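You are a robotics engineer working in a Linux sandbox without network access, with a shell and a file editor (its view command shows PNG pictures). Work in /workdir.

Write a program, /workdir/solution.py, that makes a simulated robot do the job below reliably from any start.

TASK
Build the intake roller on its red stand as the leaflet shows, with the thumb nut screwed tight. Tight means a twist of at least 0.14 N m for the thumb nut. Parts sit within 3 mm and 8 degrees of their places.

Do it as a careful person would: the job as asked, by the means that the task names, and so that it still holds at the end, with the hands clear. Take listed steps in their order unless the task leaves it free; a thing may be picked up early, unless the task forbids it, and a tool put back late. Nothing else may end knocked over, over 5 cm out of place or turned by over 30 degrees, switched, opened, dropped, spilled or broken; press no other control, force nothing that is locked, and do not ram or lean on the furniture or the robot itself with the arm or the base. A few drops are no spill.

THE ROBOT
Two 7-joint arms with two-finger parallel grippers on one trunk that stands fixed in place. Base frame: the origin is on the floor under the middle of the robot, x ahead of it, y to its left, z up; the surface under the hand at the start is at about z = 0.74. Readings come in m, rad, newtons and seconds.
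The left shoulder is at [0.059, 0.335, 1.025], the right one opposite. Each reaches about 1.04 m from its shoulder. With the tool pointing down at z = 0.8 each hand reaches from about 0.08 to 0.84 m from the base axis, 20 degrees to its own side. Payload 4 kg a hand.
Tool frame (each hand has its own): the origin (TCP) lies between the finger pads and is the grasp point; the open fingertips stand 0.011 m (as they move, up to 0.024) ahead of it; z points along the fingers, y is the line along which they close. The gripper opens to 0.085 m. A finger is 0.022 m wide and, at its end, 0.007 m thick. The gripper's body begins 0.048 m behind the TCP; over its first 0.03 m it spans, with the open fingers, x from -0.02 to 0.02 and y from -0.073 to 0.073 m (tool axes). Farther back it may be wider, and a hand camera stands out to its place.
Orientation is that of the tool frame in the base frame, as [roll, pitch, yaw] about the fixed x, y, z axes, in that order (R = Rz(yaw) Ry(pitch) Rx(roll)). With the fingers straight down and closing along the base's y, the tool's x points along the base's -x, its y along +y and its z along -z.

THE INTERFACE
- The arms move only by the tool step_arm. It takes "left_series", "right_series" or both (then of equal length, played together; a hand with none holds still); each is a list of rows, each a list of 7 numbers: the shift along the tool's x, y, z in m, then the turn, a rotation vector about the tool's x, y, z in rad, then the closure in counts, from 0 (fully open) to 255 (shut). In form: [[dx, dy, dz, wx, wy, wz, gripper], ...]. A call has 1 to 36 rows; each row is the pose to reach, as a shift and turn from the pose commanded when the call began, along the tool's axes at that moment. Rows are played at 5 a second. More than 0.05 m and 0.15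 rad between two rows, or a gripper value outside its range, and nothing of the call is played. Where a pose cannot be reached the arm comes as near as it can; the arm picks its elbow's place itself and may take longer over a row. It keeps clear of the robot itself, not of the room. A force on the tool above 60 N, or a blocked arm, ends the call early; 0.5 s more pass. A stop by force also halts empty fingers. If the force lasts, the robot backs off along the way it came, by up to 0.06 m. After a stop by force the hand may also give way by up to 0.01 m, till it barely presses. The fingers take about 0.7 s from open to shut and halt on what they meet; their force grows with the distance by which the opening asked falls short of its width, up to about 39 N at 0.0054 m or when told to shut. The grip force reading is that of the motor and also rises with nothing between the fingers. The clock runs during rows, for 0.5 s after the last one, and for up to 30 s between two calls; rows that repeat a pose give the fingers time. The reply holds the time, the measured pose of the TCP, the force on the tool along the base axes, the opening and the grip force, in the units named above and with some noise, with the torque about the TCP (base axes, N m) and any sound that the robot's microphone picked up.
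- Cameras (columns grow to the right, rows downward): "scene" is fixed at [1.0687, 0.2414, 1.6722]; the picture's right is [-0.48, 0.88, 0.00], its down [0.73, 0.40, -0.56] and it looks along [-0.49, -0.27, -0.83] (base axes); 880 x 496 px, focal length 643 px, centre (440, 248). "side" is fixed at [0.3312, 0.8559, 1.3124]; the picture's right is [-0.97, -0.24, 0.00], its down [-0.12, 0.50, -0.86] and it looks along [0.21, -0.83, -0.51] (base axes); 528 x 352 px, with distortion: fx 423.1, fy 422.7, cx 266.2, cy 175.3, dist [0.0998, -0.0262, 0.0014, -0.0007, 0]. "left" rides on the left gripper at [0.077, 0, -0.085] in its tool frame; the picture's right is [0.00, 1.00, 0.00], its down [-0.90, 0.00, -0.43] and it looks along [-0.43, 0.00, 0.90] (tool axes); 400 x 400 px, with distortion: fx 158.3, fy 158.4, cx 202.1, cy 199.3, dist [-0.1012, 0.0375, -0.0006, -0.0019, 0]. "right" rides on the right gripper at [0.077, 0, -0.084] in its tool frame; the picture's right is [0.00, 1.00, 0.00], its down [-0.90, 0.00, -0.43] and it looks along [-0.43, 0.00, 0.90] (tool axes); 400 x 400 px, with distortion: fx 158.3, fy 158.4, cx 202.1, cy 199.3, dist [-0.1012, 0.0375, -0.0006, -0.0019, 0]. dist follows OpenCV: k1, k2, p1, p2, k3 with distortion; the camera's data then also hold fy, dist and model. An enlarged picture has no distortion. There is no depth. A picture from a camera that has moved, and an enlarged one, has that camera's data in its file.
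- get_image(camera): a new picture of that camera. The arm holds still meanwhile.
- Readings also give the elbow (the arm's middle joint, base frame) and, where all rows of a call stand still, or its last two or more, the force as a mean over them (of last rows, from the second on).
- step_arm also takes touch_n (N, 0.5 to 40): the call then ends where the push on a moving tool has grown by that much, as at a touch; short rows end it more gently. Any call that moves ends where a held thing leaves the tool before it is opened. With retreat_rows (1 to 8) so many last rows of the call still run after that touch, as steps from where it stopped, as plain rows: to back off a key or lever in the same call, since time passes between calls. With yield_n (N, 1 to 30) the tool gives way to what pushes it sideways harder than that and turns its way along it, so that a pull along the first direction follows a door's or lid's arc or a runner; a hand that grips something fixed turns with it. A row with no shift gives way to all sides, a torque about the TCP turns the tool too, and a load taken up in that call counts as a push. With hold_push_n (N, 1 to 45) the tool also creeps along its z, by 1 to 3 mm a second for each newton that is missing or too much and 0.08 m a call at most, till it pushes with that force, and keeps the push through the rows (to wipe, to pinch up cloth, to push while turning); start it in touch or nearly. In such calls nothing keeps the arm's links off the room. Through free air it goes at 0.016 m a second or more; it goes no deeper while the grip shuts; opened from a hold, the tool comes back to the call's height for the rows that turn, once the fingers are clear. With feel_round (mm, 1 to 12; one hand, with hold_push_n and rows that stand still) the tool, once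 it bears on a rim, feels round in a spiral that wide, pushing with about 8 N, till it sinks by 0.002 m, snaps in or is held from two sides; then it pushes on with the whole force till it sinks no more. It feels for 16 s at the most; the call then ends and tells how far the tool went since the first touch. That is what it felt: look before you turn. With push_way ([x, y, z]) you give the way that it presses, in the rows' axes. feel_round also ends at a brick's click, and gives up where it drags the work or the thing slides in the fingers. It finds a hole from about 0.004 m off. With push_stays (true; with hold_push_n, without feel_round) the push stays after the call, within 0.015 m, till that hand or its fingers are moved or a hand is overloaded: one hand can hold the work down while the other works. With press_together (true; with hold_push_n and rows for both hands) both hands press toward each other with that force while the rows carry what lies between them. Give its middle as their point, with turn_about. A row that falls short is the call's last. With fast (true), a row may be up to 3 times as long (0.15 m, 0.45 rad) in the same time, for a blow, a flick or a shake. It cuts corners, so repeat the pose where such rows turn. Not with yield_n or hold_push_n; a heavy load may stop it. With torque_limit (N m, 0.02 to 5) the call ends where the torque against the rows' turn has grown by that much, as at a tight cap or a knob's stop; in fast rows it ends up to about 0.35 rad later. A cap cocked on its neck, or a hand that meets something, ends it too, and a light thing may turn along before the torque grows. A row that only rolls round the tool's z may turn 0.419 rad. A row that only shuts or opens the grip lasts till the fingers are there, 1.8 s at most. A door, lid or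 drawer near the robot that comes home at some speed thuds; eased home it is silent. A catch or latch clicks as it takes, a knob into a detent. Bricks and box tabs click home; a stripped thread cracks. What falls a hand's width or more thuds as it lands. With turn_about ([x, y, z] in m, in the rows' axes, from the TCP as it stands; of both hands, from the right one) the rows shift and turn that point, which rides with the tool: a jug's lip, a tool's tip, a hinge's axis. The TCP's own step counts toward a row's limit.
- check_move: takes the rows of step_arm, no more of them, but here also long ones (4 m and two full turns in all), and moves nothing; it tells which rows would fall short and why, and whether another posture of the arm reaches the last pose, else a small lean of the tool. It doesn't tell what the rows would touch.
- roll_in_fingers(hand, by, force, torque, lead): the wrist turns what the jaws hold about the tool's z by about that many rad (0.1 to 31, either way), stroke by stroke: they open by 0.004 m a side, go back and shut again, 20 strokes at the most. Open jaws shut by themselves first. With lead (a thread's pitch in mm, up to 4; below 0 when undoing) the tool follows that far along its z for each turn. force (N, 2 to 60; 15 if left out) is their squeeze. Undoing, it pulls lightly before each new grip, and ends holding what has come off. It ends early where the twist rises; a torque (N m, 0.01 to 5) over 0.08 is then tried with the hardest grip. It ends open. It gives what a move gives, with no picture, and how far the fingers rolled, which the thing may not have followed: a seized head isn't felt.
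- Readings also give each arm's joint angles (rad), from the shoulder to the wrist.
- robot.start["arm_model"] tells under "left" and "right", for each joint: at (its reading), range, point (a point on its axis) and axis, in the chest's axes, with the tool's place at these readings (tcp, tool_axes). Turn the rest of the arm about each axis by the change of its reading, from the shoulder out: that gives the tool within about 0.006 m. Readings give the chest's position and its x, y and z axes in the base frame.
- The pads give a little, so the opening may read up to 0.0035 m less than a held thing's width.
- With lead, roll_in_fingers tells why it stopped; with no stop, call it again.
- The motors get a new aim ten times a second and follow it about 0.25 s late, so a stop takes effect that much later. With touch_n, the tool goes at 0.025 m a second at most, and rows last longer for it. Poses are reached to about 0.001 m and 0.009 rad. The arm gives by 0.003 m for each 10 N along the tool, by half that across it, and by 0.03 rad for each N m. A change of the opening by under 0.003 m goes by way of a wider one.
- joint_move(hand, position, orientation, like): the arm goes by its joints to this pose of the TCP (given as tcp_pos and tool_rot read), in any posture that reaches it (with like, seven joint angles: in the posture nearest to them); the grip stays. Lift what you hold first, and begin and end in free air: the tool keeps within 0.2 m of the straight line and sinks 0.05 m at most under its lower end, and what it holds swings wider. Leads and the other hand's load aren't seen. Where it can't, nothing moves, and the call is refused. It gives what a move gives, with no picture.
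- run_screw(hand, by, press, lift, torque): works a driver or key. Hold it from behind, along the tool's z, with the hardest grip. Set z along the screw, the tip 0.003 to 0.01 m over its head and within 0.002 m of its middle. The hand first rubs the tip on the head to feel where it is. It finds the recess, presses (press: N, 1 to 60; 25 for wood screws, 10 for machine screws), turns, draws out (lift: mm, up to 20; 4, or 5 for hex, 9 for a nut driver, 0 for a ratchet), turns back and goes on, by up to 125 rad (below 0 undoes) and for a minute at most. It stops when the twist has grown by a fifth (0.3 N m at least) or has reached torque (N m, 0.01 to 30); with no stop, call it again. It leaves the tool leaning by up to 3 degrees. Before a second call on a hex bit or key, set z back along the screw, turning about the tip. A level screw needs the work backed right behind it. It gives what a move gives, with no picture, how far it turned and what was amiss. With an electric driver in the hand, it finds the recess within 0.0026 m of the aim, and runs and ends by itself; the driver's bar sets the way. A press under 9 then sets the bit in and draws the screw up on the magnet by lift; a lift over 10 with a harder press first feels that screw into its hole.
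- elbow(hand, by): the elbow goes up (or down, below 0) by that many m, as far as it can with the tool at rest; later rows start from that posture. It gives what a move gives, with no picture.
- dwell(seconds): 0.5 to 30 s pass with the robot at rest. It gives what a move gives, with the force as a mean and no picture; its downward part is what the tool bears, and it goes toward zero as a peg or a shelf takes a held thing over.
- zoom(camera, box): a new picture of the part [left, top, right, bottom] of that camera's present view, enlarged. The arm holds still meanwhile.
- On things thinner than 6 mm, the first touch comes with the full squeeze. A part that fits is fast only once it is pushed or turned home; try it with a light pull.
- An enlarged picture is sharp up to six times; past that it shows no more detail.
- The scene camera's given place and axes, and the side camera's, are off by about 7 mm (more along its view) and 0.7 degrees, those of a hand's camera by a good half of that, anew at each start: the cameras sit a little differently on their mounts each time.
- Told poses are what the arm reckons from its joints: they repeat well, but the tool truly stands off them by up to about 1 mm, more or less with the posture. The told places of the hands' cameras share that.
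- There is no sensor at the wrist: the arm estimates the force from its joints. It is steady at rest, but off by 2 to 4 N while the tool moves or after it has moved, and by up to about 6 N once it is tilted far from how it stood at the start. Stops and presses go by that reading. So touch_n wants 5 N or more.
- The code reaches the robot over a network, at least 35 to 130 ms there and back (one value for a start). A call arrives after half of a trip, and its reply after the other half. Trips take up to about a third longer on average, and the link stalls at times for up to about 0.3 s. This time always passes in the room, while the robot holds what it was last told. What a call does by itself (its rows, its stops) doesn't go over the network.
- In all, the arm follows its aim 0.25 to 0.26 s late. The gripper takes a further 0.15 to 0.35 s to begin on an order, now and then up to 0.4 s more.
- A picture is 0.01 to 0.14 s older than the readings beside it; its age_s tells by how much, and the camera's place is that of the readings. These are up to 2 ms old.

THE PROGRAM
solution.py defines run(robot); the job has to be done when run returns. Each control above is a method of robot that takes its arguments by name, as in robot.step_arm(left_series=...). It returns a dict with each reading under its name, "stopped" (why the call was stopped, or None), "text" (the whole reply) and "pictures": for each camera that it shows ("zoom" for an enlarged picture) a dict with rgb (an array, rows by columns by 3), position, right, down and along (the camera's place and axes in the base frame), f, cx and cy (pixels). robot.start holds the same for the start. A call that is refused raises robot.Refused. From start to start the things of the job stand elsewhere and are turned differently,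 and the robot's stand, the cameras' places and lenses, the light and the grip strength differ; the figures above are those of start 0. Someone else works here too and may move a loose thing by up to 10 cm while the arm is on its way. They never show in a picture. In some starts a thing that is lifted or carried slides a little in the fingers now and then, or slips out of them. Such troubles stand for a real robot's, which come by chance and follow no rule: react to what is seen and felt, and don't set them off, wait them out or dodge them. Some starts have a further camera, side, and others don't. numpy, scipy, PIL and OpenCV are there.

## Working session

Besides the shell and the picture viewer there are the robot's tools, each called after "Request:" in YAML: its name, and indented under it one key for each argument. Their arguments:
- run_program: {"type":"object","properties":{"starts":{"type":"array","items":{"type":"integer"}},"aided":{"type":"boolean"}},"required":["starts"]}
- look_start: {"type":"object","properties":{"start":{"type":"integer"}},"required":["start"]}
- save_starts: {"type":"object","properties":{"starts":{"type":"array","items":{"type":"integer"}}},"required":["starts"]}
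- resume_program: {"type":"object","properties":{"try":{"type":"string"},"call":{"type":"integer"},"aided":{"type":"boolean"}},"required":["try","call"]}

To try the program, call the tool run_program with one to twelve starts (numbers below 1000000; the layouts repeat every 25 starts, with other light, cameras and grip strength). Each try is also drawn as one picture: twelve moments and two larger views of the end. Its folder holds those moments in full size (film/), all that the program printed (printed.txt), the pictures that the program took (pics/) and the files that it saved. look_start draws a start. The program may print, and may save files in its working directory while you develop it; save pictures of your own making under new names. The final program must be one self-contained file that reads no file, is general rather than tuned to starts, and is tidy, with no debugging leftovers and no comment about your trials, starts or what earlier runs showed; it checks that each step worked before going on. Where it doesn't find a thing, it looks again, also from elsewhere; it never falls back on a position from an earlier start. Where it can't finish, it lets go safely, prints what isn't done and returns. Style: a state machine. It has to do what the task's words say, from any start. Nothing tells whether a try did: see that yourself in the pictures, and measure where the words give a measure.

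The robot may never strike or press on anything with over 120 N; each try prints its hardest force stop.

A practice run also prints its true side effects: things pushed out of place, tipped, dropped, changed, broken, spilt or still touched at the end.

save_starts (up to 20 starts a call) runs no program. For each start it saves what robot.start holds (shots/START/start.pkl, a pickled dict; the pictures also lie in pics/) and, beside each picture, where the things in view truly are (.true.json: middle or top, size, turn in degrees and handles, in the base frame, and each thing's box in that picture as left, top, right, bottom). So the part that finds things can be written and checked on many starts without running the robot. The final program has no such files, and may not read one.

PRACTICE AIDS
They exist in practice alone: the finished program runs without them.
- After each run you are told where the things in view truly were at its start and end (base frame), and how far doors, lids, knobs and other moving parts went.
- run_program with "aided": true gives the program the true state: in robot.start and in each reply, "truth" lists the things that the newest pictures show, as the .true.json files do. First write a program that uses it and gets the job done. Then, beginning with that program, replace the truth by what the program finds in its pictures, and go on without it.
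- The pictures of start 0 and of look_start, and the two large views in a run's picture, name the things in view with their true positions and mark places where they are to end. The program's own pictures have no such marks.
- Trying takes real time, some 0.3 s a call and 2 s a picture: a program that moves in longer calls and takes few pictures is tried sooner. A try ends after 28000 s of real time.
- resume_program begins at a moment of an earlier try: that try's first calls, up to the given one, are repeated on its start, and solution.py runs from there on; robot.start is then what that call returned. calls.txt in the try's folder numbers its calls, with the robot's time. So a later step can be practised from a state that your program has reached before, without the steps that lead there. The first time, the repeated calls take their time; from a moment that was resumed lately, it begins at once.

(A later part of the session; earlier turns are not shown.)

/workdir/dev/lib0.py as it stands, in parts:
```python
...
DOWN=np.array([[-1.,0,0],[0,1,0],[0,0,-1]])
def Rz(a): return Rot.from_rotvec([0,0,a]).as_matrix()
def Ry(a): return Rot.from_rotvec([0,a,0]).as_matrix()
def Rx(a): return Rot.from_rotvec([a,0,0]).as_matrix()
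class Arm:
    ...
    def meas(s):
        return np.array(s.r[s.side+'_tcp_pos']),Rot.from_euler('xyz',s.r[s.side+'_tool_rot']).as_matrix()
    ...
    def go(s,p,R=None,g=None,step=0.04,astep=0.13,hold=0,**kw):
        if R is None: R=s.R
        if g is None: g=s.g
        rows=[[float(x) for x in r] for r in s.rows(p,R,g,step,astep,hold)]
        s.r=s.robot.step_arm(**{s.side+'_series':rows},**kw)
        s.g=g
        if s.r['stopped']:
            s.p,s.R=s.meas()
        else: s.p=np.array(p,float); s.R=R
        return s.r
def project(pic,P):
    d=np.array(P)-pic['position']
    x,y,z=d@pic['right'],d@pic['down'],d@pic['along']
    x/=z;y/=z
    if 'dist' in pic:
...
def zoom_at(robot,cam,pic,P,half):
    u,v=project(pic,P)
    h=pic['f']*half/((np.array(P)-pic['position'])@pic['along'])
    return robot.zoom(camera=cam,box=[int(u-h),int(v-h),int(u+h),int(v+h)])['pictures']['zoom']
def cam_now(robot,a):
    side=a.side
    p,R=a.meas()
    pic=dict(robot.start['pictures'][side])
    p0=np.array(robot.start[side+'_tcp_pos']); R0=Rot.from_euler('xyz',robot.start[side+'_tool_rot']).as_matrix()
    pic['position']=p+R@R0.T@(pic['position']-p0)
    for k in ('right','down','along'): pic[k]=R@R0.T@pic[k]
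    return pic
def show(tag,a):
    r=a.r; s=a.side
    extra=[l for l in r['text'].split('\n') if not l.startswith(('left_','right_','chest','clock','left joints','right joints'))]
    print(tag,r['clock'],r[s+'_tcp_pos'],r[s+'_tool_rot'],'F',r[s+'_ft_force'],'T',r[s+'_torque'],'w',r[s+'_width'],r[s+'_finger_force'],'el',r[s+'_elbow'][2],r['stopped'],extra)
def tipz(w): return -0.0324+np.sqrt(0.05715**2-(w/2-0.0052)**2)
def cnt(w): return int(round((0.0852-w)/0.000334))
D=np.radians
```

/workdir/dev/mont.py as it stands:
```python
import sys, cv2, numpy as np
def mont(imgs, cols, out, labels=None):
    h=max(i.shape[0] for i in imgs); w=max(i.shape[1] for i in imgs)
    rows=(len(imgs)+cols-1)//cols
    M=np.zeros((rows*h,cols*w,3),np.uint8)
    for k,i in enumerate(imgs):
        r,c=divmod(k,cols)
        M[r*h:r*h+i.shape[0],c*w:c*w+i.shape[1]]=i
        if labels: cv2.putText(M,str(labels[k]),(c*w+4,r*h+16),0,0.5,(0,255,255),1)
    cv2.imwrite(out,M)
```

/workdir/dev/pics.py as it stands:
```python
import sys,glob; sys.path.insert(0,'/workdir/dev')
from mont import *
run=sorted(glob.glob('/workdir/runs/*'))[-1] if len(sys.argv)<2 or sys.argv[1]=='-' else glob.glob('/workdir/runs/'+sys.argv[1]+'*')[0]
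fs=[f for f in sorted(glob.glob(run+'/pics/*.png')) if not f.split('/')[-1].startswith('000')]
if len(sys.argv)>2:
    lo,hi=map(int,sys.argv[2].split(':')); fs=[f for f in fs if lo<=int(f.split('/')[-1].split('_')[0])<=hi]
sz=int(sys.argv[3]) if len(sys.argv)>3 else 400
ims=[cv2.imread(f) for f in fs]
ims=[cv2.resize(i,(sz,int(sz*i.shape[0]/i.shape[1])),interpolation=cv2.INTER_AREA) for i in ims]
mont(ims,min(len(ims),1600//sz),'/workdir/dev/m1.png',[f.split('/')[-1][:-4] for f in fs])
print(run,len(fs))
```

View /workdir/dev/m1.png

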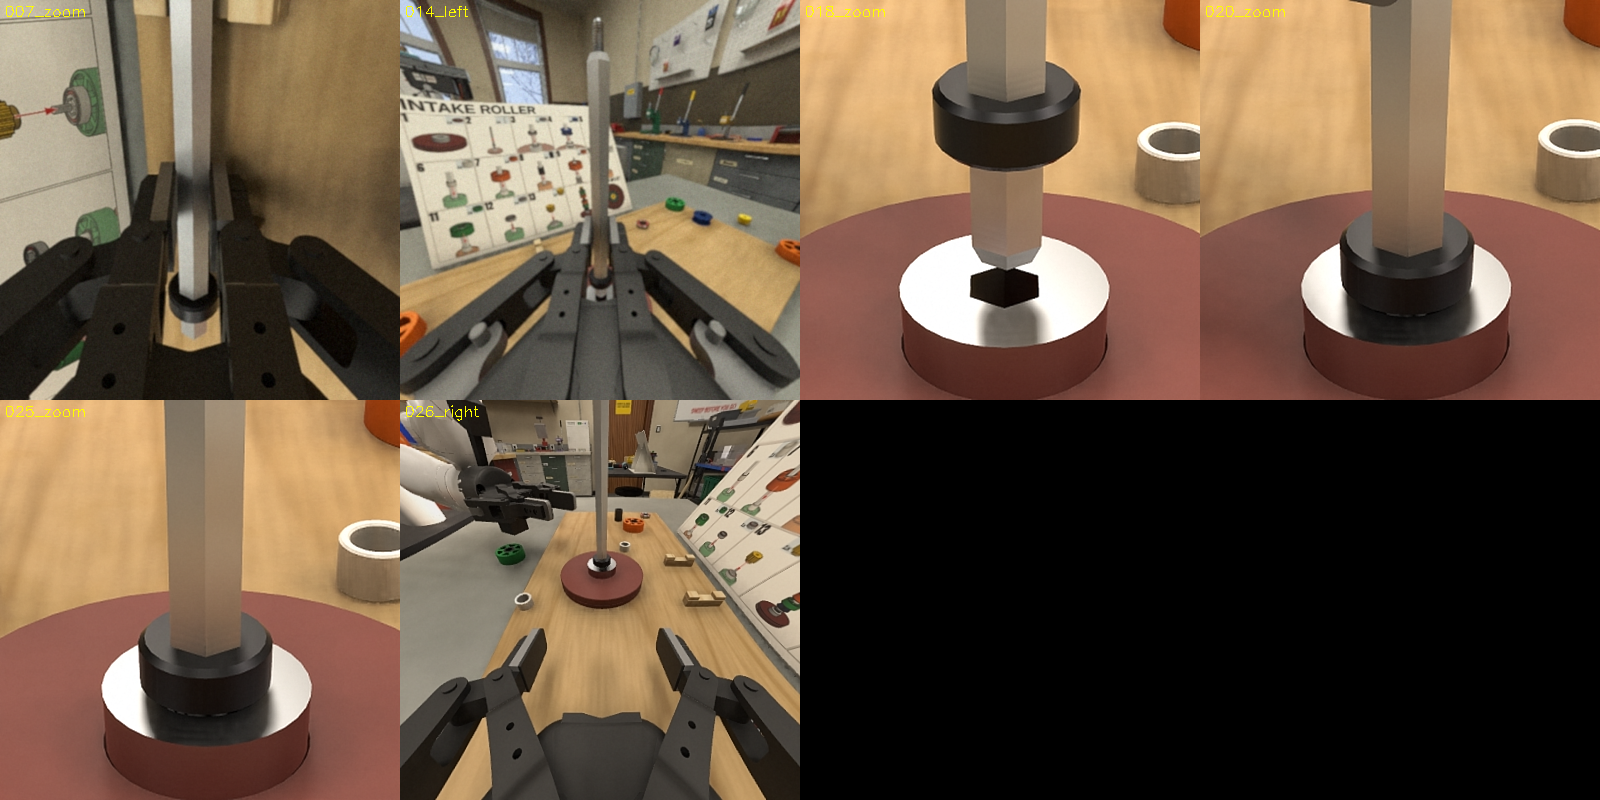

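```bash
cd /workdir; python3 - <<'E'
s=open('dev/lib0.py').read()
s=s.replace("    print(tag,r['clock']","    print(tag,r['clock']").replace("r['stopped'],extra)","(r['stopped'] or '')[:30],[e for e in extra if not e.startswith('stopped')],file=open('log.txt','a'))")
open('dev/lib0.py','w').write(s)
E
cat dev/lib0.py > solution.py; cat >> solution.py <<'E'
def run(robot):
    L=Arm(robot,'left'); A=Arm(robot,'right')
    H=np.array([0.605,0.02,0.977])
    B=0.749;T=0.74
    seq=[(A,0.717,-0.151,B,33,0.0286,0.009),(A,0.657,-0.288,B,-31,0.042,0.018),(A,0.737,-0.29,B,-138,0.051,0.02),(A,0.504,-0.032,B,30,0.021,0.013),(A,0.502,-0.317,B,-174,0.051,0.02),
      (L,0.651,0.285,B,30,0.021,0.03),(L,0.683,0.224,B,97,0.051,0.02),(L,0.65,0.116,B,0,0.021,0.013),(L,0.426,0.103,T,-176,0.051,0.02),(L,0.733,0.318,B,-12,0.0286,0.009),(A,0.6,-0.384,T,30,0.025,0.02)]
    top=0.789
    for k,(a,x,y,z,yaw,w,h) in enumerate(seq):
        sg=1 if a is L else -1
        o=A if a is L else L
        o.go([0.45,-sg*0.35,1.08])
        d=(yaw-30+30)%60-30
        base=sg*60
        a.go([x,y,1.06],Rz(D(base+d))@DOWN,g=cnt(w+0.016))
        dep=min(h-0.002,0.012)
        zt=z+h-dep+tipz(w)
        a.go([x,y,zt+0.03])
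        a.go([x,y,zt],step=0.01,touch_n=10); show(f'{k} at',a)
        a.go(a.p,g=255); show('grip',a)
        off=zt-z
        a.go([x,y,1.06])
        a.go([H[0],H[1],1.06],Rz(D(base))@DOWN)
        a.go([H[0],H[1],H[2]+off+0.005]); show('hover',a)
        zoom_at(robot,a.side,cam_now(robot,a),H,0.04)
        if k<10:
            a.go([H[0],H[1],max(H[2]-0.055,top-0.002)+off],step=0.005,touch_n=10); show('down',a)
            a.go(a.p,g=cnt(w+0.012),hold=2); show('open',a)
            a.go([H[0],H[1],1.06]); show('up',a)
            top+=h
        else:
            a.go([H[0],H[1],H[2]+off-0.02],step=0.002,touch_n=6); show('down',a)
            zoom_at(robot,a.side,cam_now(robot,a),H,0.04)
    robot.get_image(camera='scene')
E
```

```text
(no output)
```

Request:
resume_program:
  try: "008_start1"
  call: 25

```text
start 1: the program crashed; ended at 57 s after 8 calls; force stops 0; side effects: none; picture: runs/009_start1/film.png
truly, at the start (base frame, m): roller shaft middle [0.74, 0.02, 0.767], turned 0.0 degrees; ball bearing middle [0.733, 0.318, 0.753], turned -12.0 degrees; toothed pulley middle [0.657, -0.288, 0.758], turned -31.0 degrees; roller wheel middle [0.426, 0.103, 0.75], turned -176.0 degrees; short spacer middle [0.504, -0.032, 0.755], turned -71.0 degrees; roller wheel middle [0.502, -0.317, 0.759], turned -174.0 degrees; long spacer middle [0.651, 0.285, 0.764], turned 19.0 degrees; roller wheel middle [0.683, 0.224, 0.759], turned 97.0 degrees; short spacer middle [0.65, 0.116, 0.755], turned 90.0 degrees; roller wheel middle [0.737, -0.29, 0.759], turned -138.0 degrees; ball bearing middle [0.717, -0.151, 0.753], turned 33.0 degrees; thumb nut middle [0.6, -0.384, 0.75], turned 44.0 degrees; roller stand middle [0.605, 0.02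, 0.764], turned -90.0 degrees; roller board middle [0.635, 0.02, 0.753], turned -90.0 degrees
truly, at the end (base frame, m): roller shaft middle [0.605, 0.02, 0.867], turned 30.0 degrees; ball bearing middle [0.733, 0.318, 0.753], turned -12.0 degrees; toothed pulley middle [0.657, -0.288, 0.758], turned -31.0 degrees; roller wheel middle [0.426, 0.103, 0.75], turned -176.0 degrees; short spacer middle [0.504, -0.032, 0.755], turned -71.0 degrees; roller wheel middle [0.502, -0.317, 0.759], turned -174.0 degrees; long spacer middle [0.651, 0.285, 0.764], turned 19.0 degrees; roller wheel middle [0.683, 0.224, 0.759], turned 97.0 degrees; short spacer middle [0.65, 0.116, 0.755], turned 90.0 degrees; roller wheel middle [0.737, -0.29, 0.759], turned -138.0 degrees; ball bearing middle [0.705, -0.157, 0.753], turned 33.0 degrees; thumb nut middle [0.6, -0.384, 0.75], turned 44.0 degrees; roller stand middle [0.605, 0.02, 0.764], turned -90.0 degrees; roller board middle [0.635, 0.02, 0.753], turned -90.0 degrees; leaflet middle [0.895, 0.02, 0.873], turned -90.0 degrees
Traceback (most recent call last):
  File "solution.py", line 78, in run
    zoom_at(robot,a.side,cam_now(robot,a),H,0.04)
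                         ~~~~~~~^^^^^^^^^
  File "solution.py", line 43, in cam_now
    pic=dict(robot.start['pictures'][side])
             ~~~~~~~~~~~~~~~~~~~~~~~^^^^^^
KeyError: 'right'
```

```bash
cd /workdir; python3 dev/pics.py; cat runs/009*/log.txt | cut -c1-300; tail -3 runs/009*/calls.txt
```

```text
0 at 46.7 [0.6936, -0.1663, 0.7788] [3.124, 0.002, 2.075] F [0.9, -1.0, 2.4] T [0.0, 0.23, 0.02] w 0.0456 0.0 el 1.2049 stopped in row 4 (right hand): []
grip 52.3 [0.6946, -0.1652, 0.7819] [3.121, 0.0, 2.077] F [1.5, 1.3, 4.8] T [-0.06, 0.27, -0.01] w 0.0 10.8 el 1.2049  []
hover 57.0 [0.6045, 0.0212, 1.0248] [3.114, 0.011, 2.093] F [-0.5, -0.5, 0.4] T [-0.03, -0.04, -0.11] w 0.0 17.0 el 1.2751  []
31 53.3 s step_arm
32 55.9 s step_arm
33 57.0 s step_armTraceback (most recent call last):
  File "/workdir/dev/pics.py", line 10, in <module>
    mont(ims,min(len(ims),1600//sz),'/workdir/dev/m1.png',[f.split('/')[-1][:-4] for f in fs])
    ~~~~^^^^^^^^^^^^^^^^^^^^^^^^^^^^^^^^^^^^^^^^^^^^^^^^^^^^^^^^^^^^^^^^^^^^^^^^^^^^^^^^^^^^^^
  File "/workdir/dev/mont.py", line 3, in mont
    h=max(i.shape[0] for i in imgs); w=max(i.shape[1] for i in imgs)
ValueError: max() iterable argument is empty
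```

View /workdir/dev/m1.png

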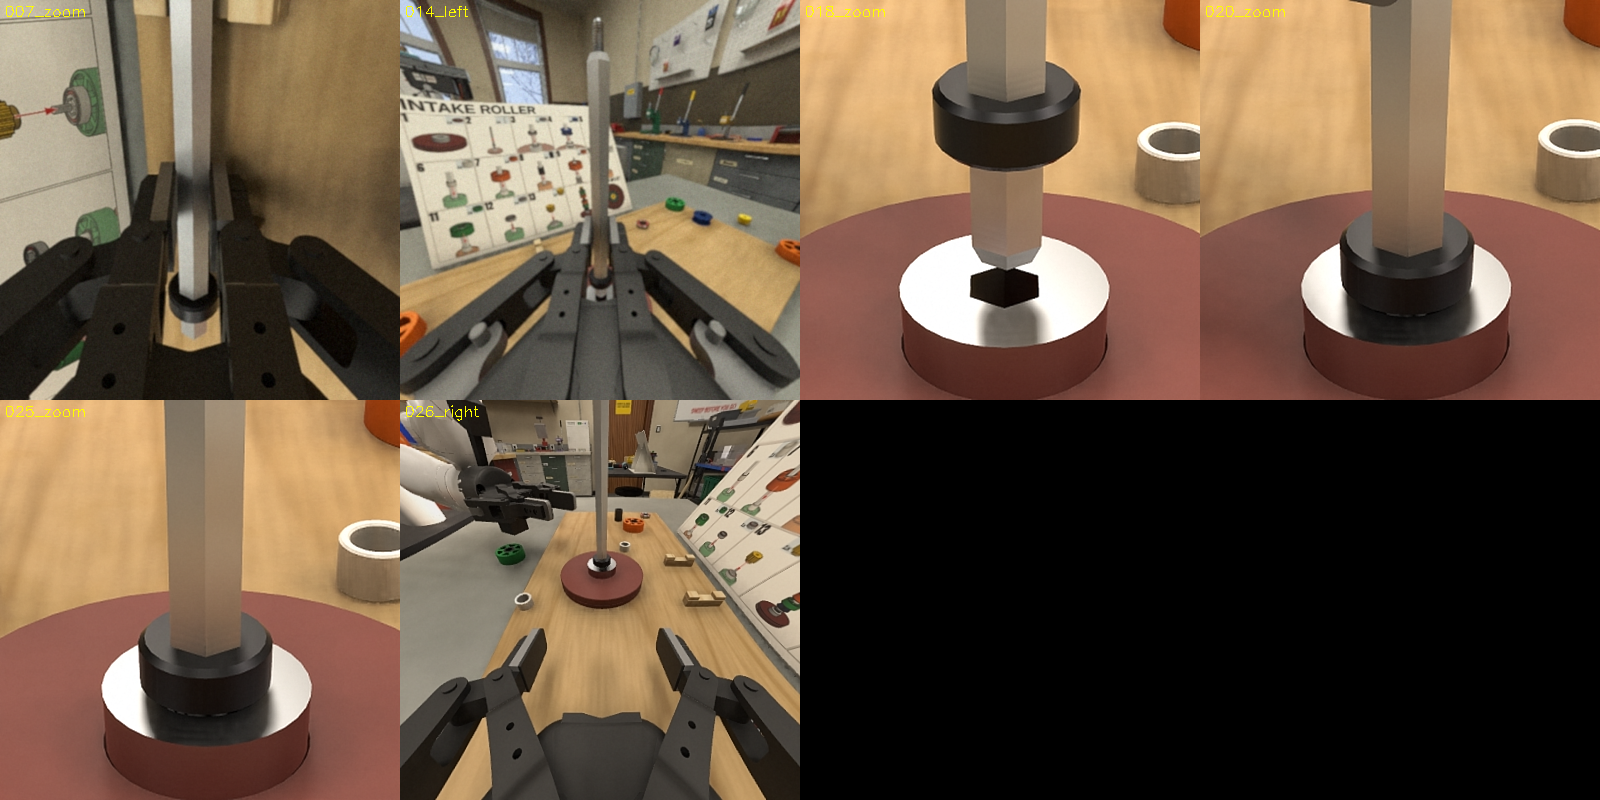

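```bash
cd /workdir; cat > dev/kin.py <<'E'
import numpy as np, pickle
from scipy.spatial.transform import Rotation as Rot
D=np.radians
def rot(v): return Rot.from_rotvec(v).as_matrix()
UP=np.diag([1.,-1,-1])
def aim(a,t,r=0): return rot([0,0,D(a)])@rot([0,-D(t),0])@rot([D(r),0,0])@UP
class Kin:
    def __init__(s,start,side):
        m=start['arm_model'][side]; s.c=np.array(start['chest position'])
        s.at=np.array(m['at']); s.lim=np.array(m['range']); s.pt=np.array(m['point'])+s.c; s.ax=np.array(m['axis']); s.ax/=np.linalg.norm(s.ax,axis=1)[:,None]
        s.tcp=np.array(m['tcp'])+s.c; s.R=np.array(m['tool_axes']).T
    def fk(s,q):
        Rs=Rot.from_rotvec(s.ax*(q-s.at)[:,None]).as_matrix()
        R=np.eye(3); t=np.zeros(3); P=[];A=[]
        for i in range(7):
            P.append(R@s.pt[i]+t); A.append(R@s.ax[i])
            t=t+R@(s.pt[i]-Rs[i]@s.pt[i]); R=R@Rs[i]
        return R@s.tcp+t,R@s.R,np.array(P),np.array(A)
    def ik(s,q,p,R,n=30):
        q=np.array(q,float)
        for _ in range(n):
            p0,R0,P,A=s.fk(q)
            e=np.r_[p-p0,0.3*Rot.from_matrix(R@R0.T).as_rotvec()]
            if np.linalg.norm(e)<2e-4: return q,True
            J=np.vstack([np.cross(A,p0-P).T,0.3*A.T])
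            dq=J.T@np.linalg.solve(J@J.T+1e-5*np.eye(6),e)
            dq*=min(1,0.3/np.abs(dq).max())
            q=np.clip(q+dq,s.lim[:,0],s.lim[:,1])
        return q,False
if __name__=='__main__':
    st=pickle.load(open('/workdir/shots/1/start.pkl','rb'))
    k=Kin(st,'left')
    print(aim(0,0),aim(0,50))
    print(k.fk(np.array([0.29, 1.114, -0.276, 2.285, 0.108, -1.785, 0.269]))[:3])
    print(np.linalg.norm(np.diff(np.vstack([k.pt[[1,3,5]],k.tcp]),axis=0),axis=1))
    for side in ('left','right'):
      k=Kin(st,side); sg=1 if side=='left' else -1
      q0=k.at
      for a in np.linspace(-180*sg,0,19): q0,ok=k.ik(q0,np.array([0.48,0.3*sg,1.03]),aim(a,0))
      print(side,q0.round(2))
      for H in [(0.655,0.07),(0.655,0.02),(0.605,0.02),(0.605,-0.13)]:
        for t in (0,55):
          out=[]
          for a in range(-120,121,30):
            q=q0;good=True
            for f in np.linspace(0,1,10):
                q,ok=k.ik(q,np.array([0.48,0.3*sg,1.03])*(1-f)+f*np.array([*H,1.02]),aim(a*f,t*f)); good&=ok
            if t:
              for z in np.linspace(1.02,0.81,6):
                q,ok=k.ik(q,np.array([*H,z]),aim(a,t)); good&=ok
            out.append(f'{a}:'+(f'{np.min(np.minimum(q-k.lim[:,0],k.lim[:,1]-q)):.2f}' if good else '--'))
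          print(H,t,' '.join(out))
E
python3 dev/kin.py
```

```text
[[ 1.  0.  0.]
 [ 0. -1.  0.]
 [ 0.  0. -1.]] [[ 0.64278761  0.          0.76604444]
 [ 0.         -1.          0.        ]
 [ 0.76604444  0.         -0.64278761]]
(array([0.58905423, 0.0290118 , 0.91744762]), array([[ 1.01495359e-03, -4.99517121e-01,  8.66305209e-01],
       [ 2.31126890e-03, -8.66302834e-01, -4.99517548e-01],
       [ 9.99997664e-01,  2.50909136e-03,  2.73180429e-04]]), array([[0.0599    , 0.33      , 0.8962    ],
       [0.06140689, 0.33512926, 1.0246    ],
       [0.24418377, 0.28726257, 1.11732888],
       [0.42259891, 0.22760575, 1.21170939],
       [0.35453204, 0.19677717, 1.01706143],
       [0.32102423, 0.18377146, 0.91736941],
       [0.46596599, 0.10001697, 0.91742291]]))
[0.42075609 0.31444372 0.3095006 ]
left [ 0.17  0.29  0.13  1.57 -0.04  1.29 -0.03]
(0.655, 0.07) 0 -120:0.28 -90:0.28 -60:0.29 -30:0.29 0:0.29 30:0.28 60:0.28 90:0.27 120:0.26
(0.655, 0.07) 55 -120:-- -90:1.01 -60:0.78 -30:0.52 0:0.59 30:0.91 60:0.71 90:-- 120:--
(0.655, 0.02) 0 -120:-- -90:-- -60:-- -30:-- 0:-- 30:-- 60:-- 90:-- 120:--
(0.655, 0.02) 55 -120:-- -90:1.00 -60:0.80 -30:0.57 0:0.70 30:1.00 60:0.52 90:-- 120:--
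(0.605, 0.02) 0 -120:0.38 -90:0.39 -60:0.39 -30:0.39 0:0.39 30:0.39 60:0.38 90:0.38 120:0.37
(0.605, 0.02) 55 -120:0.60 -90:0.93 -60:0.63 -30:0.42 0:0.00 30:0.84 60:0.61 90:-- 120:--
(0.605, -0.13) 0 -120:-- -90:-- -60:-- -30:-- 0:-- 30:-- 60:-- 90:-- 120:--
(0.605, -0.13) 55 -120:0.43 -90:0.96 -60:0.82 -30:0.72 0:0.93 30:0.82 60:-- 90:-- 120:--
right [-0.16  0.31 -0.31  1.56  0.09  1.29 -0.16]
(0.655, 0.07) 0 -120:-- -90:-- -60:-- -30:-- 0:-- 30:-- 60:-- 90:-- 120:--
(0.655, 0.07) 55 -120:-- -90:-- -60:-- -30:0.93 0:0.57 30:0.72 60:0.89 90:0.82 120:--
(0.655, 0.02) 0 -120:-- -90:-- -60:-- -30:-- 0:-- 30:-- 60:-- 90:-- 120:--
(0.655, 0.02) 55 -120:-- -90:-- -60:-- -30:0.90 0:0.33 30:0.62 60:0.84 90:0.84 120:--
(0.605, 0.02) 0 -120:0.30 -90:0.30 -60:0.30 -30:0.29 0:0.29 30:0.28 60:0.28 90:0.27 120:0.26
(0.605, 0.02) 55 -120:-- -90:-- -60:0.38 -30:0.77 0:0.31 30:0.48 60:0.66 90:0.90 120:0.66
(0.605, -0.13) 0 -120:0.53 -90:0.54 -60:0.53 -30:0.53 0:0.53 30:0.52 60:0.50 90:0.49 120:0.47
(0.605, -0.13) 55 -120:-- -90:-- -60:0.70 -30:0.42 0:0.04 30:0.31 60:0.60 90:0.97 120:0.54
```

```bash
cd /workdir; python3 - <<'E'
s=open('dev/lib0.py').read()
i=s.index('def cam_now'); j=s.index('def show')
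s=s[:i]+'''def cam_now(robot,a):
    p,R=a.meas()
    return dict(position=p+R@[0.077,0,-0.0845],right=R[:,1],down=R@[-0.903,0,-0.4297],along=R@[-0.4297,0,0.903],f=158.3,cx=202.1,cy=199.3,dist=[-0.1012,0.0375,-0.0006,-0.0019,0])
def aim(a,t,r=0): return Rz(np.radians(a))@Ry(-np.radians(t))@Rx(np.radians(r))@np.diag([1.,-1,-1])
'''+s[j:]
s=s.replace("'el',r[s+'_elbow'][2]","'q',r[s+'_joint angles']")
open('dev/lib0.py','w').write(s)
E
cat dev/lib0.py > solution.py; cat >> solution.py <<'E'
def run(robot):
    L=Arm(robot,'left'); A=Arm(robot,'right')
    L.p=np.array([0.5,0.25,1.05]); L.R=Rz(D(90))@DOWN
    A.p=np.array([0.5,-0.3,1.0]); A.R=Rz(-D(90))@DOWN
    H=np.array([0.605,0.02,0.977])
    B=0.749;T=0.74
    seq=[(A,0.717,-0.151,B,33,0.0286,0.009),(A,0.657,-0.288,B,-31,0.042,0.018),(A,0.737,-0.29,B,-138,0.051,0.02),(A,0.504,-0.032,B,30,0.021,0.013),(A,0.502,-0.317,B,-174,0.051,0.02),
      (L,0.651,0.285,B,30,0.021,0.03),(L,0.683,0.224,B,97,0.051,0.02),(L,0.65,0.116,B,0,0.021,0.013),(L,0.426,0.103,T,-176,0.051,0.02),(L,0.733,0.318,B,-12,0.0286,0.009),(A,0.6,-0.384,T,30,0.025,0.02)]
    top=0.789
    for k,(a,x,y,z,yaw,w,h) in enumerate(seq):
        sg=1 if a is L else -1
        o=A if a is L else L
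        o.go([0.42,-sg*0.38,1.0],aim(sg*30,30))
        d=(yaw-30+30)%60-30
        base=-sg*60
        th=54 if k<10 else 0
        R=aim(base+d,th); hd=np.array([np.cos(D(base+d)),np.sin(D(base+d)),0])
        c=np.array([-0.011 if th else 0,0,tipz(w)])
        P=np.array([x,y,z+0.0015])+(0.003*hd if th else 0)-R@c
        hold=R.T@(np.array([x,y,z])-P)
        a.go(P+[0,0,0.12],R,g=cnt(w+0.016))
        a.go(P+[0,0,0.02]); show(f'{k} pre',a)
        a.go(P,step=0.01,touch_n=10); show(f'at',a)
        a.go(a.p,g=255); show('grip',a)
        a.go(P+[0,0,0.08])
        R=aim(base,th); hd=np.array([np.cos(D(base)),np.sin(D(base)),0])
        a.go(H+[0,0,0.015]-0.09*hd-R@hold,R)
        a.go(H+[0,0,0.005]-R@hold); show('hover',a)
        zoom_at(robot,a.side,cam_now(robot,a),H+[0,0,0.01],0.035)
        if k<10:
            a.go(H+[0,0,-0.035]-R@hold,step=0.005,touch_n=10); show('on',a)
            if not a.r['stopped']: a.go(np.r_[H[:2],top-0.004]-R@hold,step=0.006,touch_n=10); show('down',a)
            print('bottom z',(a.meas()[0]+R@hold)[2],top,file=open('log.txt','a'))
            a.go(a.p,g=cnt(w+0.012),hold=2); show('open',a)
            a.go(a.p-0.08*R[:,2]); 
            top+=h
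        else:
            a.go(H+[0,0,-0.02]-R@hold,step=0.002,touch_n=6); show('down',a)
            print('bottom z',(a.meas()[0]+R@hold)[2],top,file=open('log.txt','a'))
            zoom_at(robot,a.side,cam_now(robot,a),H,0.04)
    robot.zoom(camera='scene',box=[380,150,560,350])
E
```

```text
(no output)
```

Request:
resume_program:
  try: "008_start1"
  call: 25

```text
start 1: the program crashed; ended at 167 s after 74 calls; force stops 0; side effects: none; picture: runs/010_start1/film.png
truly, at the start (base frame, m): roller shaft middle [0.74, 0.02, 0.767], turned 0.0 degrees; ball bearing middle [0.733, 0.318, 0.753], turned -12.0 degrees; toothed pulley middle [0.657, -0.288, 0.758], turned -31.0 degrees; roller wheel middle [0.426, 0.103, 0.75], turned -176.0 degrees; short spacer middle [0.504, -0.032, 0.755], turned -71.0 degrees; roller wheel middle [0.502, -0.317, 0.759], turned -174.0 degrees; long spacer middle [0.651, 0.285, 0.764], turned 19.0 degrees; roller wheel middle [0.683, 0.224, 0.759], turned 97.0 degrees; short spacer middle [0.65, 0.116, 0.755], turned 90.0 degrees; roller wheel middle [0.737, -0.29, 0.759], turned -138.0 degrees; ball bearing middle [0.717, -0.151, 0.753], turned 33.0 degrees; thumb nut middle [0.6, -0.384, 0.75], turned 44.0 degrees; roller stand middle [0.605, 0.02, 0.764], turned -90.0 degrees; roller board middle [0.635, 0.02, 0.753], turned -90.0 degrees
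truly, at the end (base frame, m): roller shaft middle [0.605, 0.02, 0.867], turned 30.0 degrees; ball bearing middle [0.733, 0.318, 0.753], turned -12.0 degrees; toothed pulley middle [0.605, 0.02, 0.807], turned -30.0 degrees; roller wheel middle [0.426, 0.103, 0.75], turned -176.0 degrees; short spacer middle [0.605, 0.02, 0.843], turned -72.0 degrees; roller wheel middle [0.605, 0.02, 0.859], turned -150.0 degrees; long spacer middle [0.651, 0.285, 0.764], turned 19.0 degrees; roller wheel middle [0.683, 0.224, 0.759], turned 97.0 degrees; short spacer middle [0.65, 0.116, 0.755], turned 90.0 degrees; roller wheel middle [0.605, 0.02, 0.826], turned -150.0 degrees; ball bearing middle [0.605, 0.02, 0.794], turned 30.0 degrees; thumb nut middle [0.6, -0.384, 0.75], turned 44.0 degrees
Traceback (most recent call last):
  File "solution.py", line 79, in run
    zoom_at(robot,a.side,cam_now(robot,a),H+[0,0,0.01],0.035)
    ~~~~~~~^^^^^^^^^^^^^^^^^^^^^^^^^^^^^^^^^^^^^^^^^^^^^^^^^^
  File "solution.py", line 39, in zoom_at
    return robot.zoom(camera=cam,box=[int(u-h),int(v-h),int(u+h),int(v+h)])['pictures']['zoom']
           ~~~~~~~~~~^^^^^^^^^^^^^^^^^^^^^^^^^^^^^^^^^^^^^^^^^^^^^^^^^^^^^^
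Refused: -708 is not a number from 0 to 400
```

```bash
cd /workdir; python3 dev/pics.py; grep -v -e '^open' runs/010*/log.txt | sed -e 's/ q \[[^]]*\]//' | cut -c1-250; tail -3 runs/010*/calls.txt
```

```text
/workdir/runs/010_start1 5
0 pre 43.3 [0.7118, -0.1595, 0.793] [-3.141, -0.939, 1.106] F [2.0, 0.6, 1.7] T [-0.24, 0.18, 0.18] w 0.0448 0.1  ['stops so far: 1']
at 44.7 [0.7115, -0.1594, 0.7736] [-3.141, -0.939, 1.105] F [2.7, 0.6, 1.9] T [-0.23, 0.33, 0.3] w 0.0448 0.1  ['stops so far: 1']
grip 46.4 [0.7114, -0.1594, 0.7738] [-3.141, -0.939, 1.105] F [3.1, 0.4, 2.0] T [-0.22, 0.36, 0.34] w 0.0284 20.7  ['stops so far: 1']
hover 50.8 [0.5996, 0.012, 1.0058] [3.142, -0.943, 1.054] F [2.6, 1.1, -1.2] T [-0.07, 0.09, 0.24] w 0.0284 21.2  ['stops so far: 1']
on 53.2 [0.5994, 0.0119, 0.9659] [-3.142, -0.943, 1.052] F [1.1, 0.7, 1.8] T [-0.16, 0.27, 0.15] w 0.0284 20.5  ['stops so far: 1']
down 60.0 [0.5994, 0.012, 0.8138] [3.137, -0.949, 1.059] F [0.4, -0.3, 9.0] T [-0.11, 0.18, 0.21] w 0.0284 21.0  ['stops so far: 1']
bottom z 0.7892817107192472 0.789
1 pre 67.4 [0.6524, -0.2944, 0.7921] [3.136, -0.945, 1.037] F [2.4, 0.8, 1.9] T [-0.23, 0.19, 0.33] w 0.0584 0.0  ['stops so far: 1']
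at 68.9 [0.652, -0.2948, 0.7728] [3.136, -0.942, 1.035] F [1.1, -0.2, 1.5] T [-0.13, 0.07, 0.22] w 0.0584 0.0  ['stops so far: 1']
grip 70.5 [0.6522, -0.295, 0.7727] [3.136, -0.942, 1.035] F [1.0, -0.2, 1.2] T [-0.1, 0.06, 0.15] w 0.0424 20.4  ['stops so far: 1']
hover 74.9 [0.5995, 0.0132, 1.0051] [3.141, -0.941, 1.051] F [1.2, 1.8, 0.8] T [-0.25, 0.09, 0.08] w 0.0424 20.5  ['stops so far: 1']
on 77.2 [0.6001, 0.013, 0.9649] [-3.142, -0.94, 1.049] F [1.6, 0.1, 0.8] T [0.0, 0.23, 0.33] w 0.0424 20.8  ['stops so far: 1']
down 83.8 [0.5999, 0.0131, 0.8219] [3.136, -0.944, 1.054] F [1.4, -0.5, 9.4] T [-0.28, 0.36, 0.26] w 0.0424 20.7  ['stops so far: 1']
bottom z 0.7982624117239998 0.798
2 pre 91.0 [0.7343, -0.296, 0.7919] [-3.133, -0.944, 1.255] F [2.2, 1.3, 1.0] T [-0.23, 0.15, 0.14] w 0.0672 0.1  ['stops so far: 1']
at 92.4 [0.7341, -0.2966, 0.7715] [-3.133, -0.941, 1.253] F [2.0, 0.6, 1.7] T [-0.22, 0.21, 0.25] w 0.0672 0.1  ['stops so far: 1']
grip 94.3 [0.7341, -0.2966, 0.7715] [-3.133, -0.941, 1.255] F [1.9, 0.5, 1.9] T [-0.27, 0.18, 0.21] w 0.0508 20.7  ['stops so far: 1']
hover 99.2 [0.6, 0.0146, 1.0041] [-3.141, -0.944, 1.049] F [1.8, -0.2, 0.6] T [-0.07, 0.07, 0.13] w 0.0508 20.9  ['stops so far: 1']
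on 101.7 [0.6009, 0.0138, 0.9646] [3.14, -0.944, 1.05] F [1.3, 0.1, 0.8] T [-0.14, 0.28, 0.28] w 0.0508 20.3  ['stops so far: 1']
down 107.5 [0.6003, 0.0136, 0.8385] [3.136, -0.946, 1.052] F [0.3, -0.7, 7.5] T [-0.2, 0.21, 0.25] w 0.0508 20.3  ['stops so far: 1']
bottom z 0.8157437180432743 0.8160000000000001
3 pre 113.9 [0.498, -0.0408, 0.7933] [-3.135, -0.94, 1.043] F [0.8, 0.8, 1.9] T [-0.24, 0.18, 0.1] w 0.0368 0.2  ['stops so far: 1']
at 115.3 [0.4983, -0.0406, 0.7732] [-3.137, -0.939, 1.046] F [1.6, 2.2, 1.9] T [-0.47, 0.24, 0.18] w 0.0368 0.0  ['stops so far: 1']
grip 116.9 [0.4982, -0.0407, 0.7731] [-3.135, -0.939, 1.044] F [1.7, 2.3, 2.0] T [-0.47, 0.26, 0.13] w 0.0204 20.7  ['stops so far: 1']
hover 120.8 [0.5994, 0.0122, 1.0065] [-3.135, -0.939, 1.044] F [0.2, 1.4, 1.1] T [-0.22, 0.1, -0.04] w 0.0204 21.0  ['stops so far: 1']
on 123.2 [0.5994, 0.0113, 0.9664] [-3.135, -0.939, 1.044] F [1.2, 0.5, 2.0] T [-0.26, 0.13, 0.32] w 0.0204 20.7  ['stops so far: 1']
down 128.2 [0.5994, 0.0116, 0.8603] [-3.14, -0.944, 1.049] F [1.4, 0.5, 8.4] T [-0.24, 0.36, 0.32] w 0.0204 20.7  ['stops so far: 1']
bottom z 0.8354978922087618 0.8360000000000001
4 pre 135.5 [0.4955, -0.3214, 0.7918] [3.14, -0.942, 0.632] F [1.9, 2.1, 1.4] T [-0.36, 0.29, -0.08] w 0.0676 0.0  ['stops so far: 1']
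at 136.8 [0.4957, -0.3216, 0.7716] [3.14, -0.939, 0.632] F [1.5, 1.0, 1.1] T [-0.08, 0.24, 0.04] w 0.0676 0.0  ['stops so far: 1']
grip 138.7 [0.4956, -0.3215, 0.7718] [3.142, -0.941, 0.63] F [1.7, 0.8, 1.5] T [-0.09, 0.26, 0.04] w 0.0508 21.0  ['stops so far: 1']
hover 143.3 [0.6008, 0.0135, 1.0039] [3.137, -0.941, 1.054] F [0.5, 0.3, 0.4] T [-0.2, 0.07, -0.04] w 0.0508 20.3  ['stops so far: 1']
on 145.8 [0.6004, 0.0142, 0.9635] [3.138, -0.941, 1.052] F [1.3, 0.6, 0.7] T [-0.12, 0.15, 0.25] w 0.0508 20.5  ['stops so far: 1']
down 150.3 [0.601, 0.0144, 0.872] [3.133, -0.946, 1.057] F [1.7, 0.0, 9.5] T [-0.4, 0.32, 0.24] w 0.0508 21.9  ['stops so far: 1']
bottom z 0.8492437180432743 0.8490000000000001
5 pre 159.5 [0.8049, 0.0506, 0.9436] [-0.159, -1.131, 2.599] F [-3.9, 3.3, -3.8] T [-0.16, 0.23, 0.13] w 0.0376 0.0  ['stops so far: 1']
at 160.9 [0.8188, 0.0398, 0.9345] [-0.161, -1.131, 2.602] F [-3.9, 4.6, -3.7] T [0.0, 0.39, 0.03] w 0.0376 0.0  ['stops so far: 1']
grip 162.3 [0.8188, 0.0398, 0.9345] [-0.16, -1.131, 2.6] F [-4.6, 3.9, -4.4] T [-0.06, 0.34, 0.16] w 0.0 17.3  ['stops so far: 1']
hover 166.6 [0.617, -0.0445, 1.215] [-0.16, -1.133, 2.6] F [-5.1, 4.2, -5.5] T [-0.16, 0.02, -0.17] w 0.0 17.1  ['stops so far: 1']
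96 163.3 s step_arm
97 165.4 s step_arm
98 166.6 s step_arm
```

View /workdir/dev/m1.png

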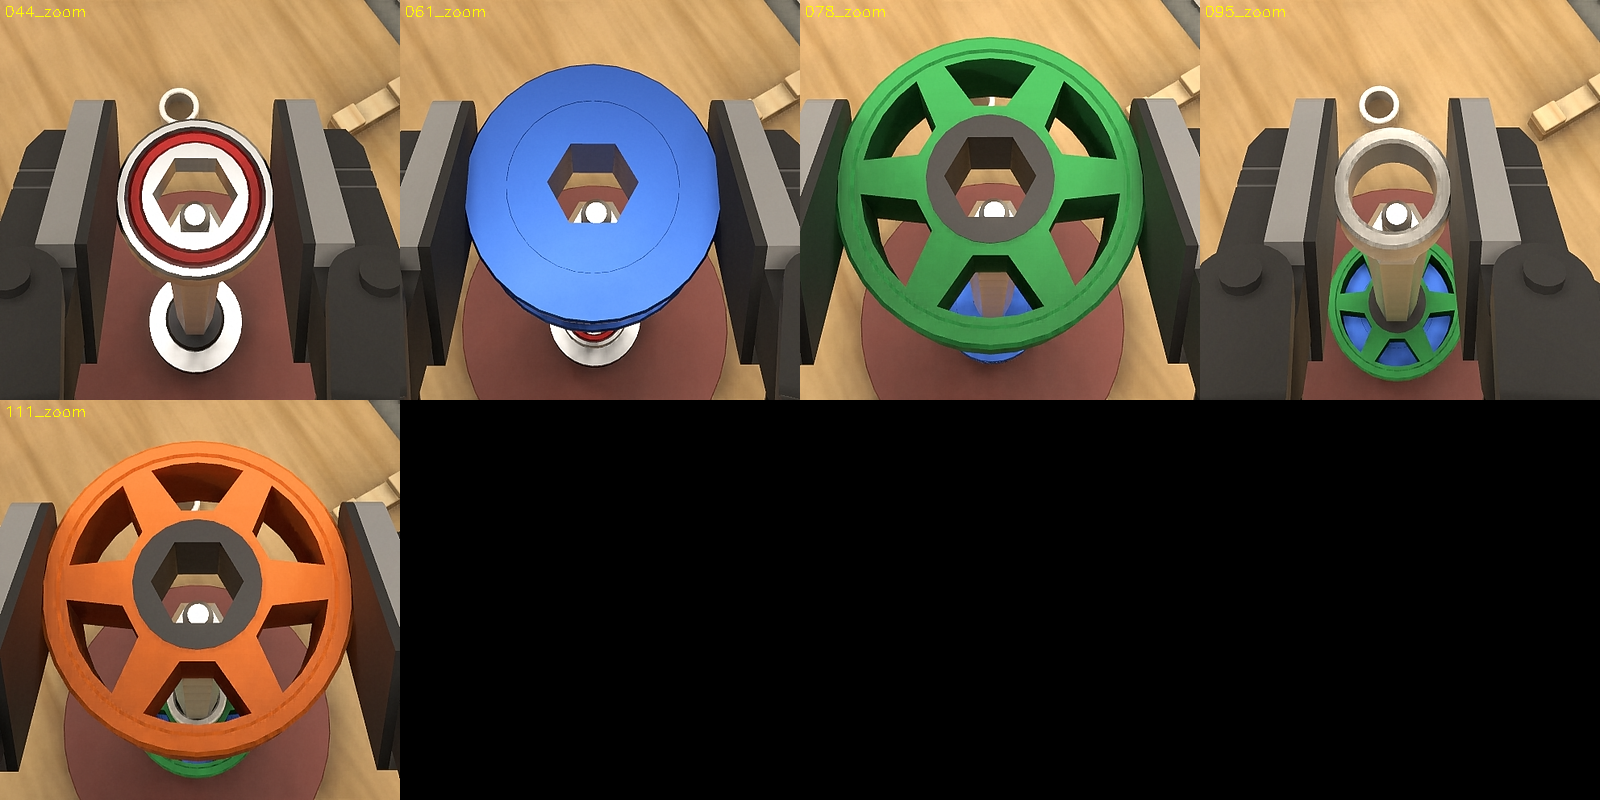

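```bash
cd /workdir; ls runs; python3 - <<'E'
s=open('dev/lib0.py').read()
s=s.replace("""        else: s.p=np.array(p,float); s.R=R
""","""        else:
            s.p=np.array(p,float); s.R=R
            pm,Rm=s.meas()
            if np.linalg.norm(pm-s.p)>0.004 or Rot.from_matrix(Rm.T@R).magnitude()>0.02:
                show('OFF %s'%np.round(p,3),s); s.p,s.R=pm,Rm
""")
open('dev/lib0.py','w').write(s)
t=open('solution.py').read()
t=t[t.index('def run(robot)'):]
t=t.replace("    L.p=np.array([0.5,0.25,1.05]); L.R=Rz(D(90))@DOWN\n","    show('L0',L); show('R0',A)\n    for _ in range(3): L.go([0.45,0.35,1.0],aim(-30,30))\n")
t=t.replace("o.go([0.42,-sg*0.38,1.0],aim(sg*30,30))","o.go([0.45,-sg*0.38,1.0],aim(sg*30,30))")
open('solution.py','w').write(s+t)
E
sed -n 20,30p runs/008*/calls.txt
```

```text
003_start2
004_start2
005_start1
006_start1
007_start1
008_start1
009_start1
010_start1
20 30.9 s zoom
21 31.0 s get_image
22 33.2 s step_arm
23 35.8 s step_arm
24 36.7 s step_arm
25 37.8 s step_arm
```

Request:
resume_program:
  try: "008_start1"
  call: 25

```text
start 1: the program ran to its end; ended at 254 s after 141 calls; force stops 0; side effects: roller nut is still touched; picture: runs/011_start1/film.png
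truly, at the start (base frame, m): roller shaft middle [0.74, 0.02, 0.767], turned 0.0 degrees; ball bearing middle [0.733, 0.318, 0.753], turned -12.0 degrees; toothed pulley middle [0.657, -0.288, 0.758], turned -31.0 degrees; roller wheel middle [0.426, 0.103, 0.75], turned -176.0 degrees; short spacer middle [0.504, -0.032, 0.755], turned -71.0 degrees; roller wheel middle [0.502, -0.317, 0.759], turned -174.0 degrees; long spacer middle [0.651, 0.285, 0.764], turned 19.0 degrees; roller wheel middle [0.683, 0.224, 0.759], turned 97.0 degrees; short spacer middle [0.65, 0.116, 0.755], turned 90.0 degrees; roller wheel middle [0.737, -0.29, 0.759], turned -138.0 degrees; ball bearing middle [0.717, -0.151, 0.753], turned 33.0 degrees; thumb nut middle [0.6, -0.384, 0.75], turned 44.0 degrees; roller stand middle [0.605, 0.02, 0.764], turned -90.0 degrees; roller board middle [0.635, 0.02, 0.753], turned -90.0 degrees
truly, at the end (base frame, m): roller shaft middle [0.605, 0.02, 0.867], turned 29.0 degrees; ball bearing middle [0.604, 0.02, 0.956], turned -31.0 degrees; toothed pulley middle [0.605, 0.02, 0.807], turned -31.0 degrees; roller wheel middle [0.604, 0.02, 0.941], turned -151.0 degrees; short spacer middle [0.604, 0.02, 0.842], turned -113.0 degrees; roller wheel middle [0.605, 0.02, 0.859], turned -151.0 degrees; long spacer middle [0.605, 0.02, 0.884], turned 18.0 degrees; roller wheel middle [0.604, 0.02, 0.909], turned 89.0 degrees; roller wheel middle [0.605, 0.02, 0.826], turned -151.0 degrees; ball bearing middle [0.605, 0.02, 0.794], turned 29.0 degrees; thumb nut middle [0.604, 0.02, 0.979], turned 42.0 degrees; roller stand middle [0.605, 0.02, 0.764], turned -90.0 degrees; roller board middle [0.635, 0.02, 0.753], turned -90.0 degrees; leaflet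 middle [0.895, 0.02, 0.873], turned -90.0 degrees
```

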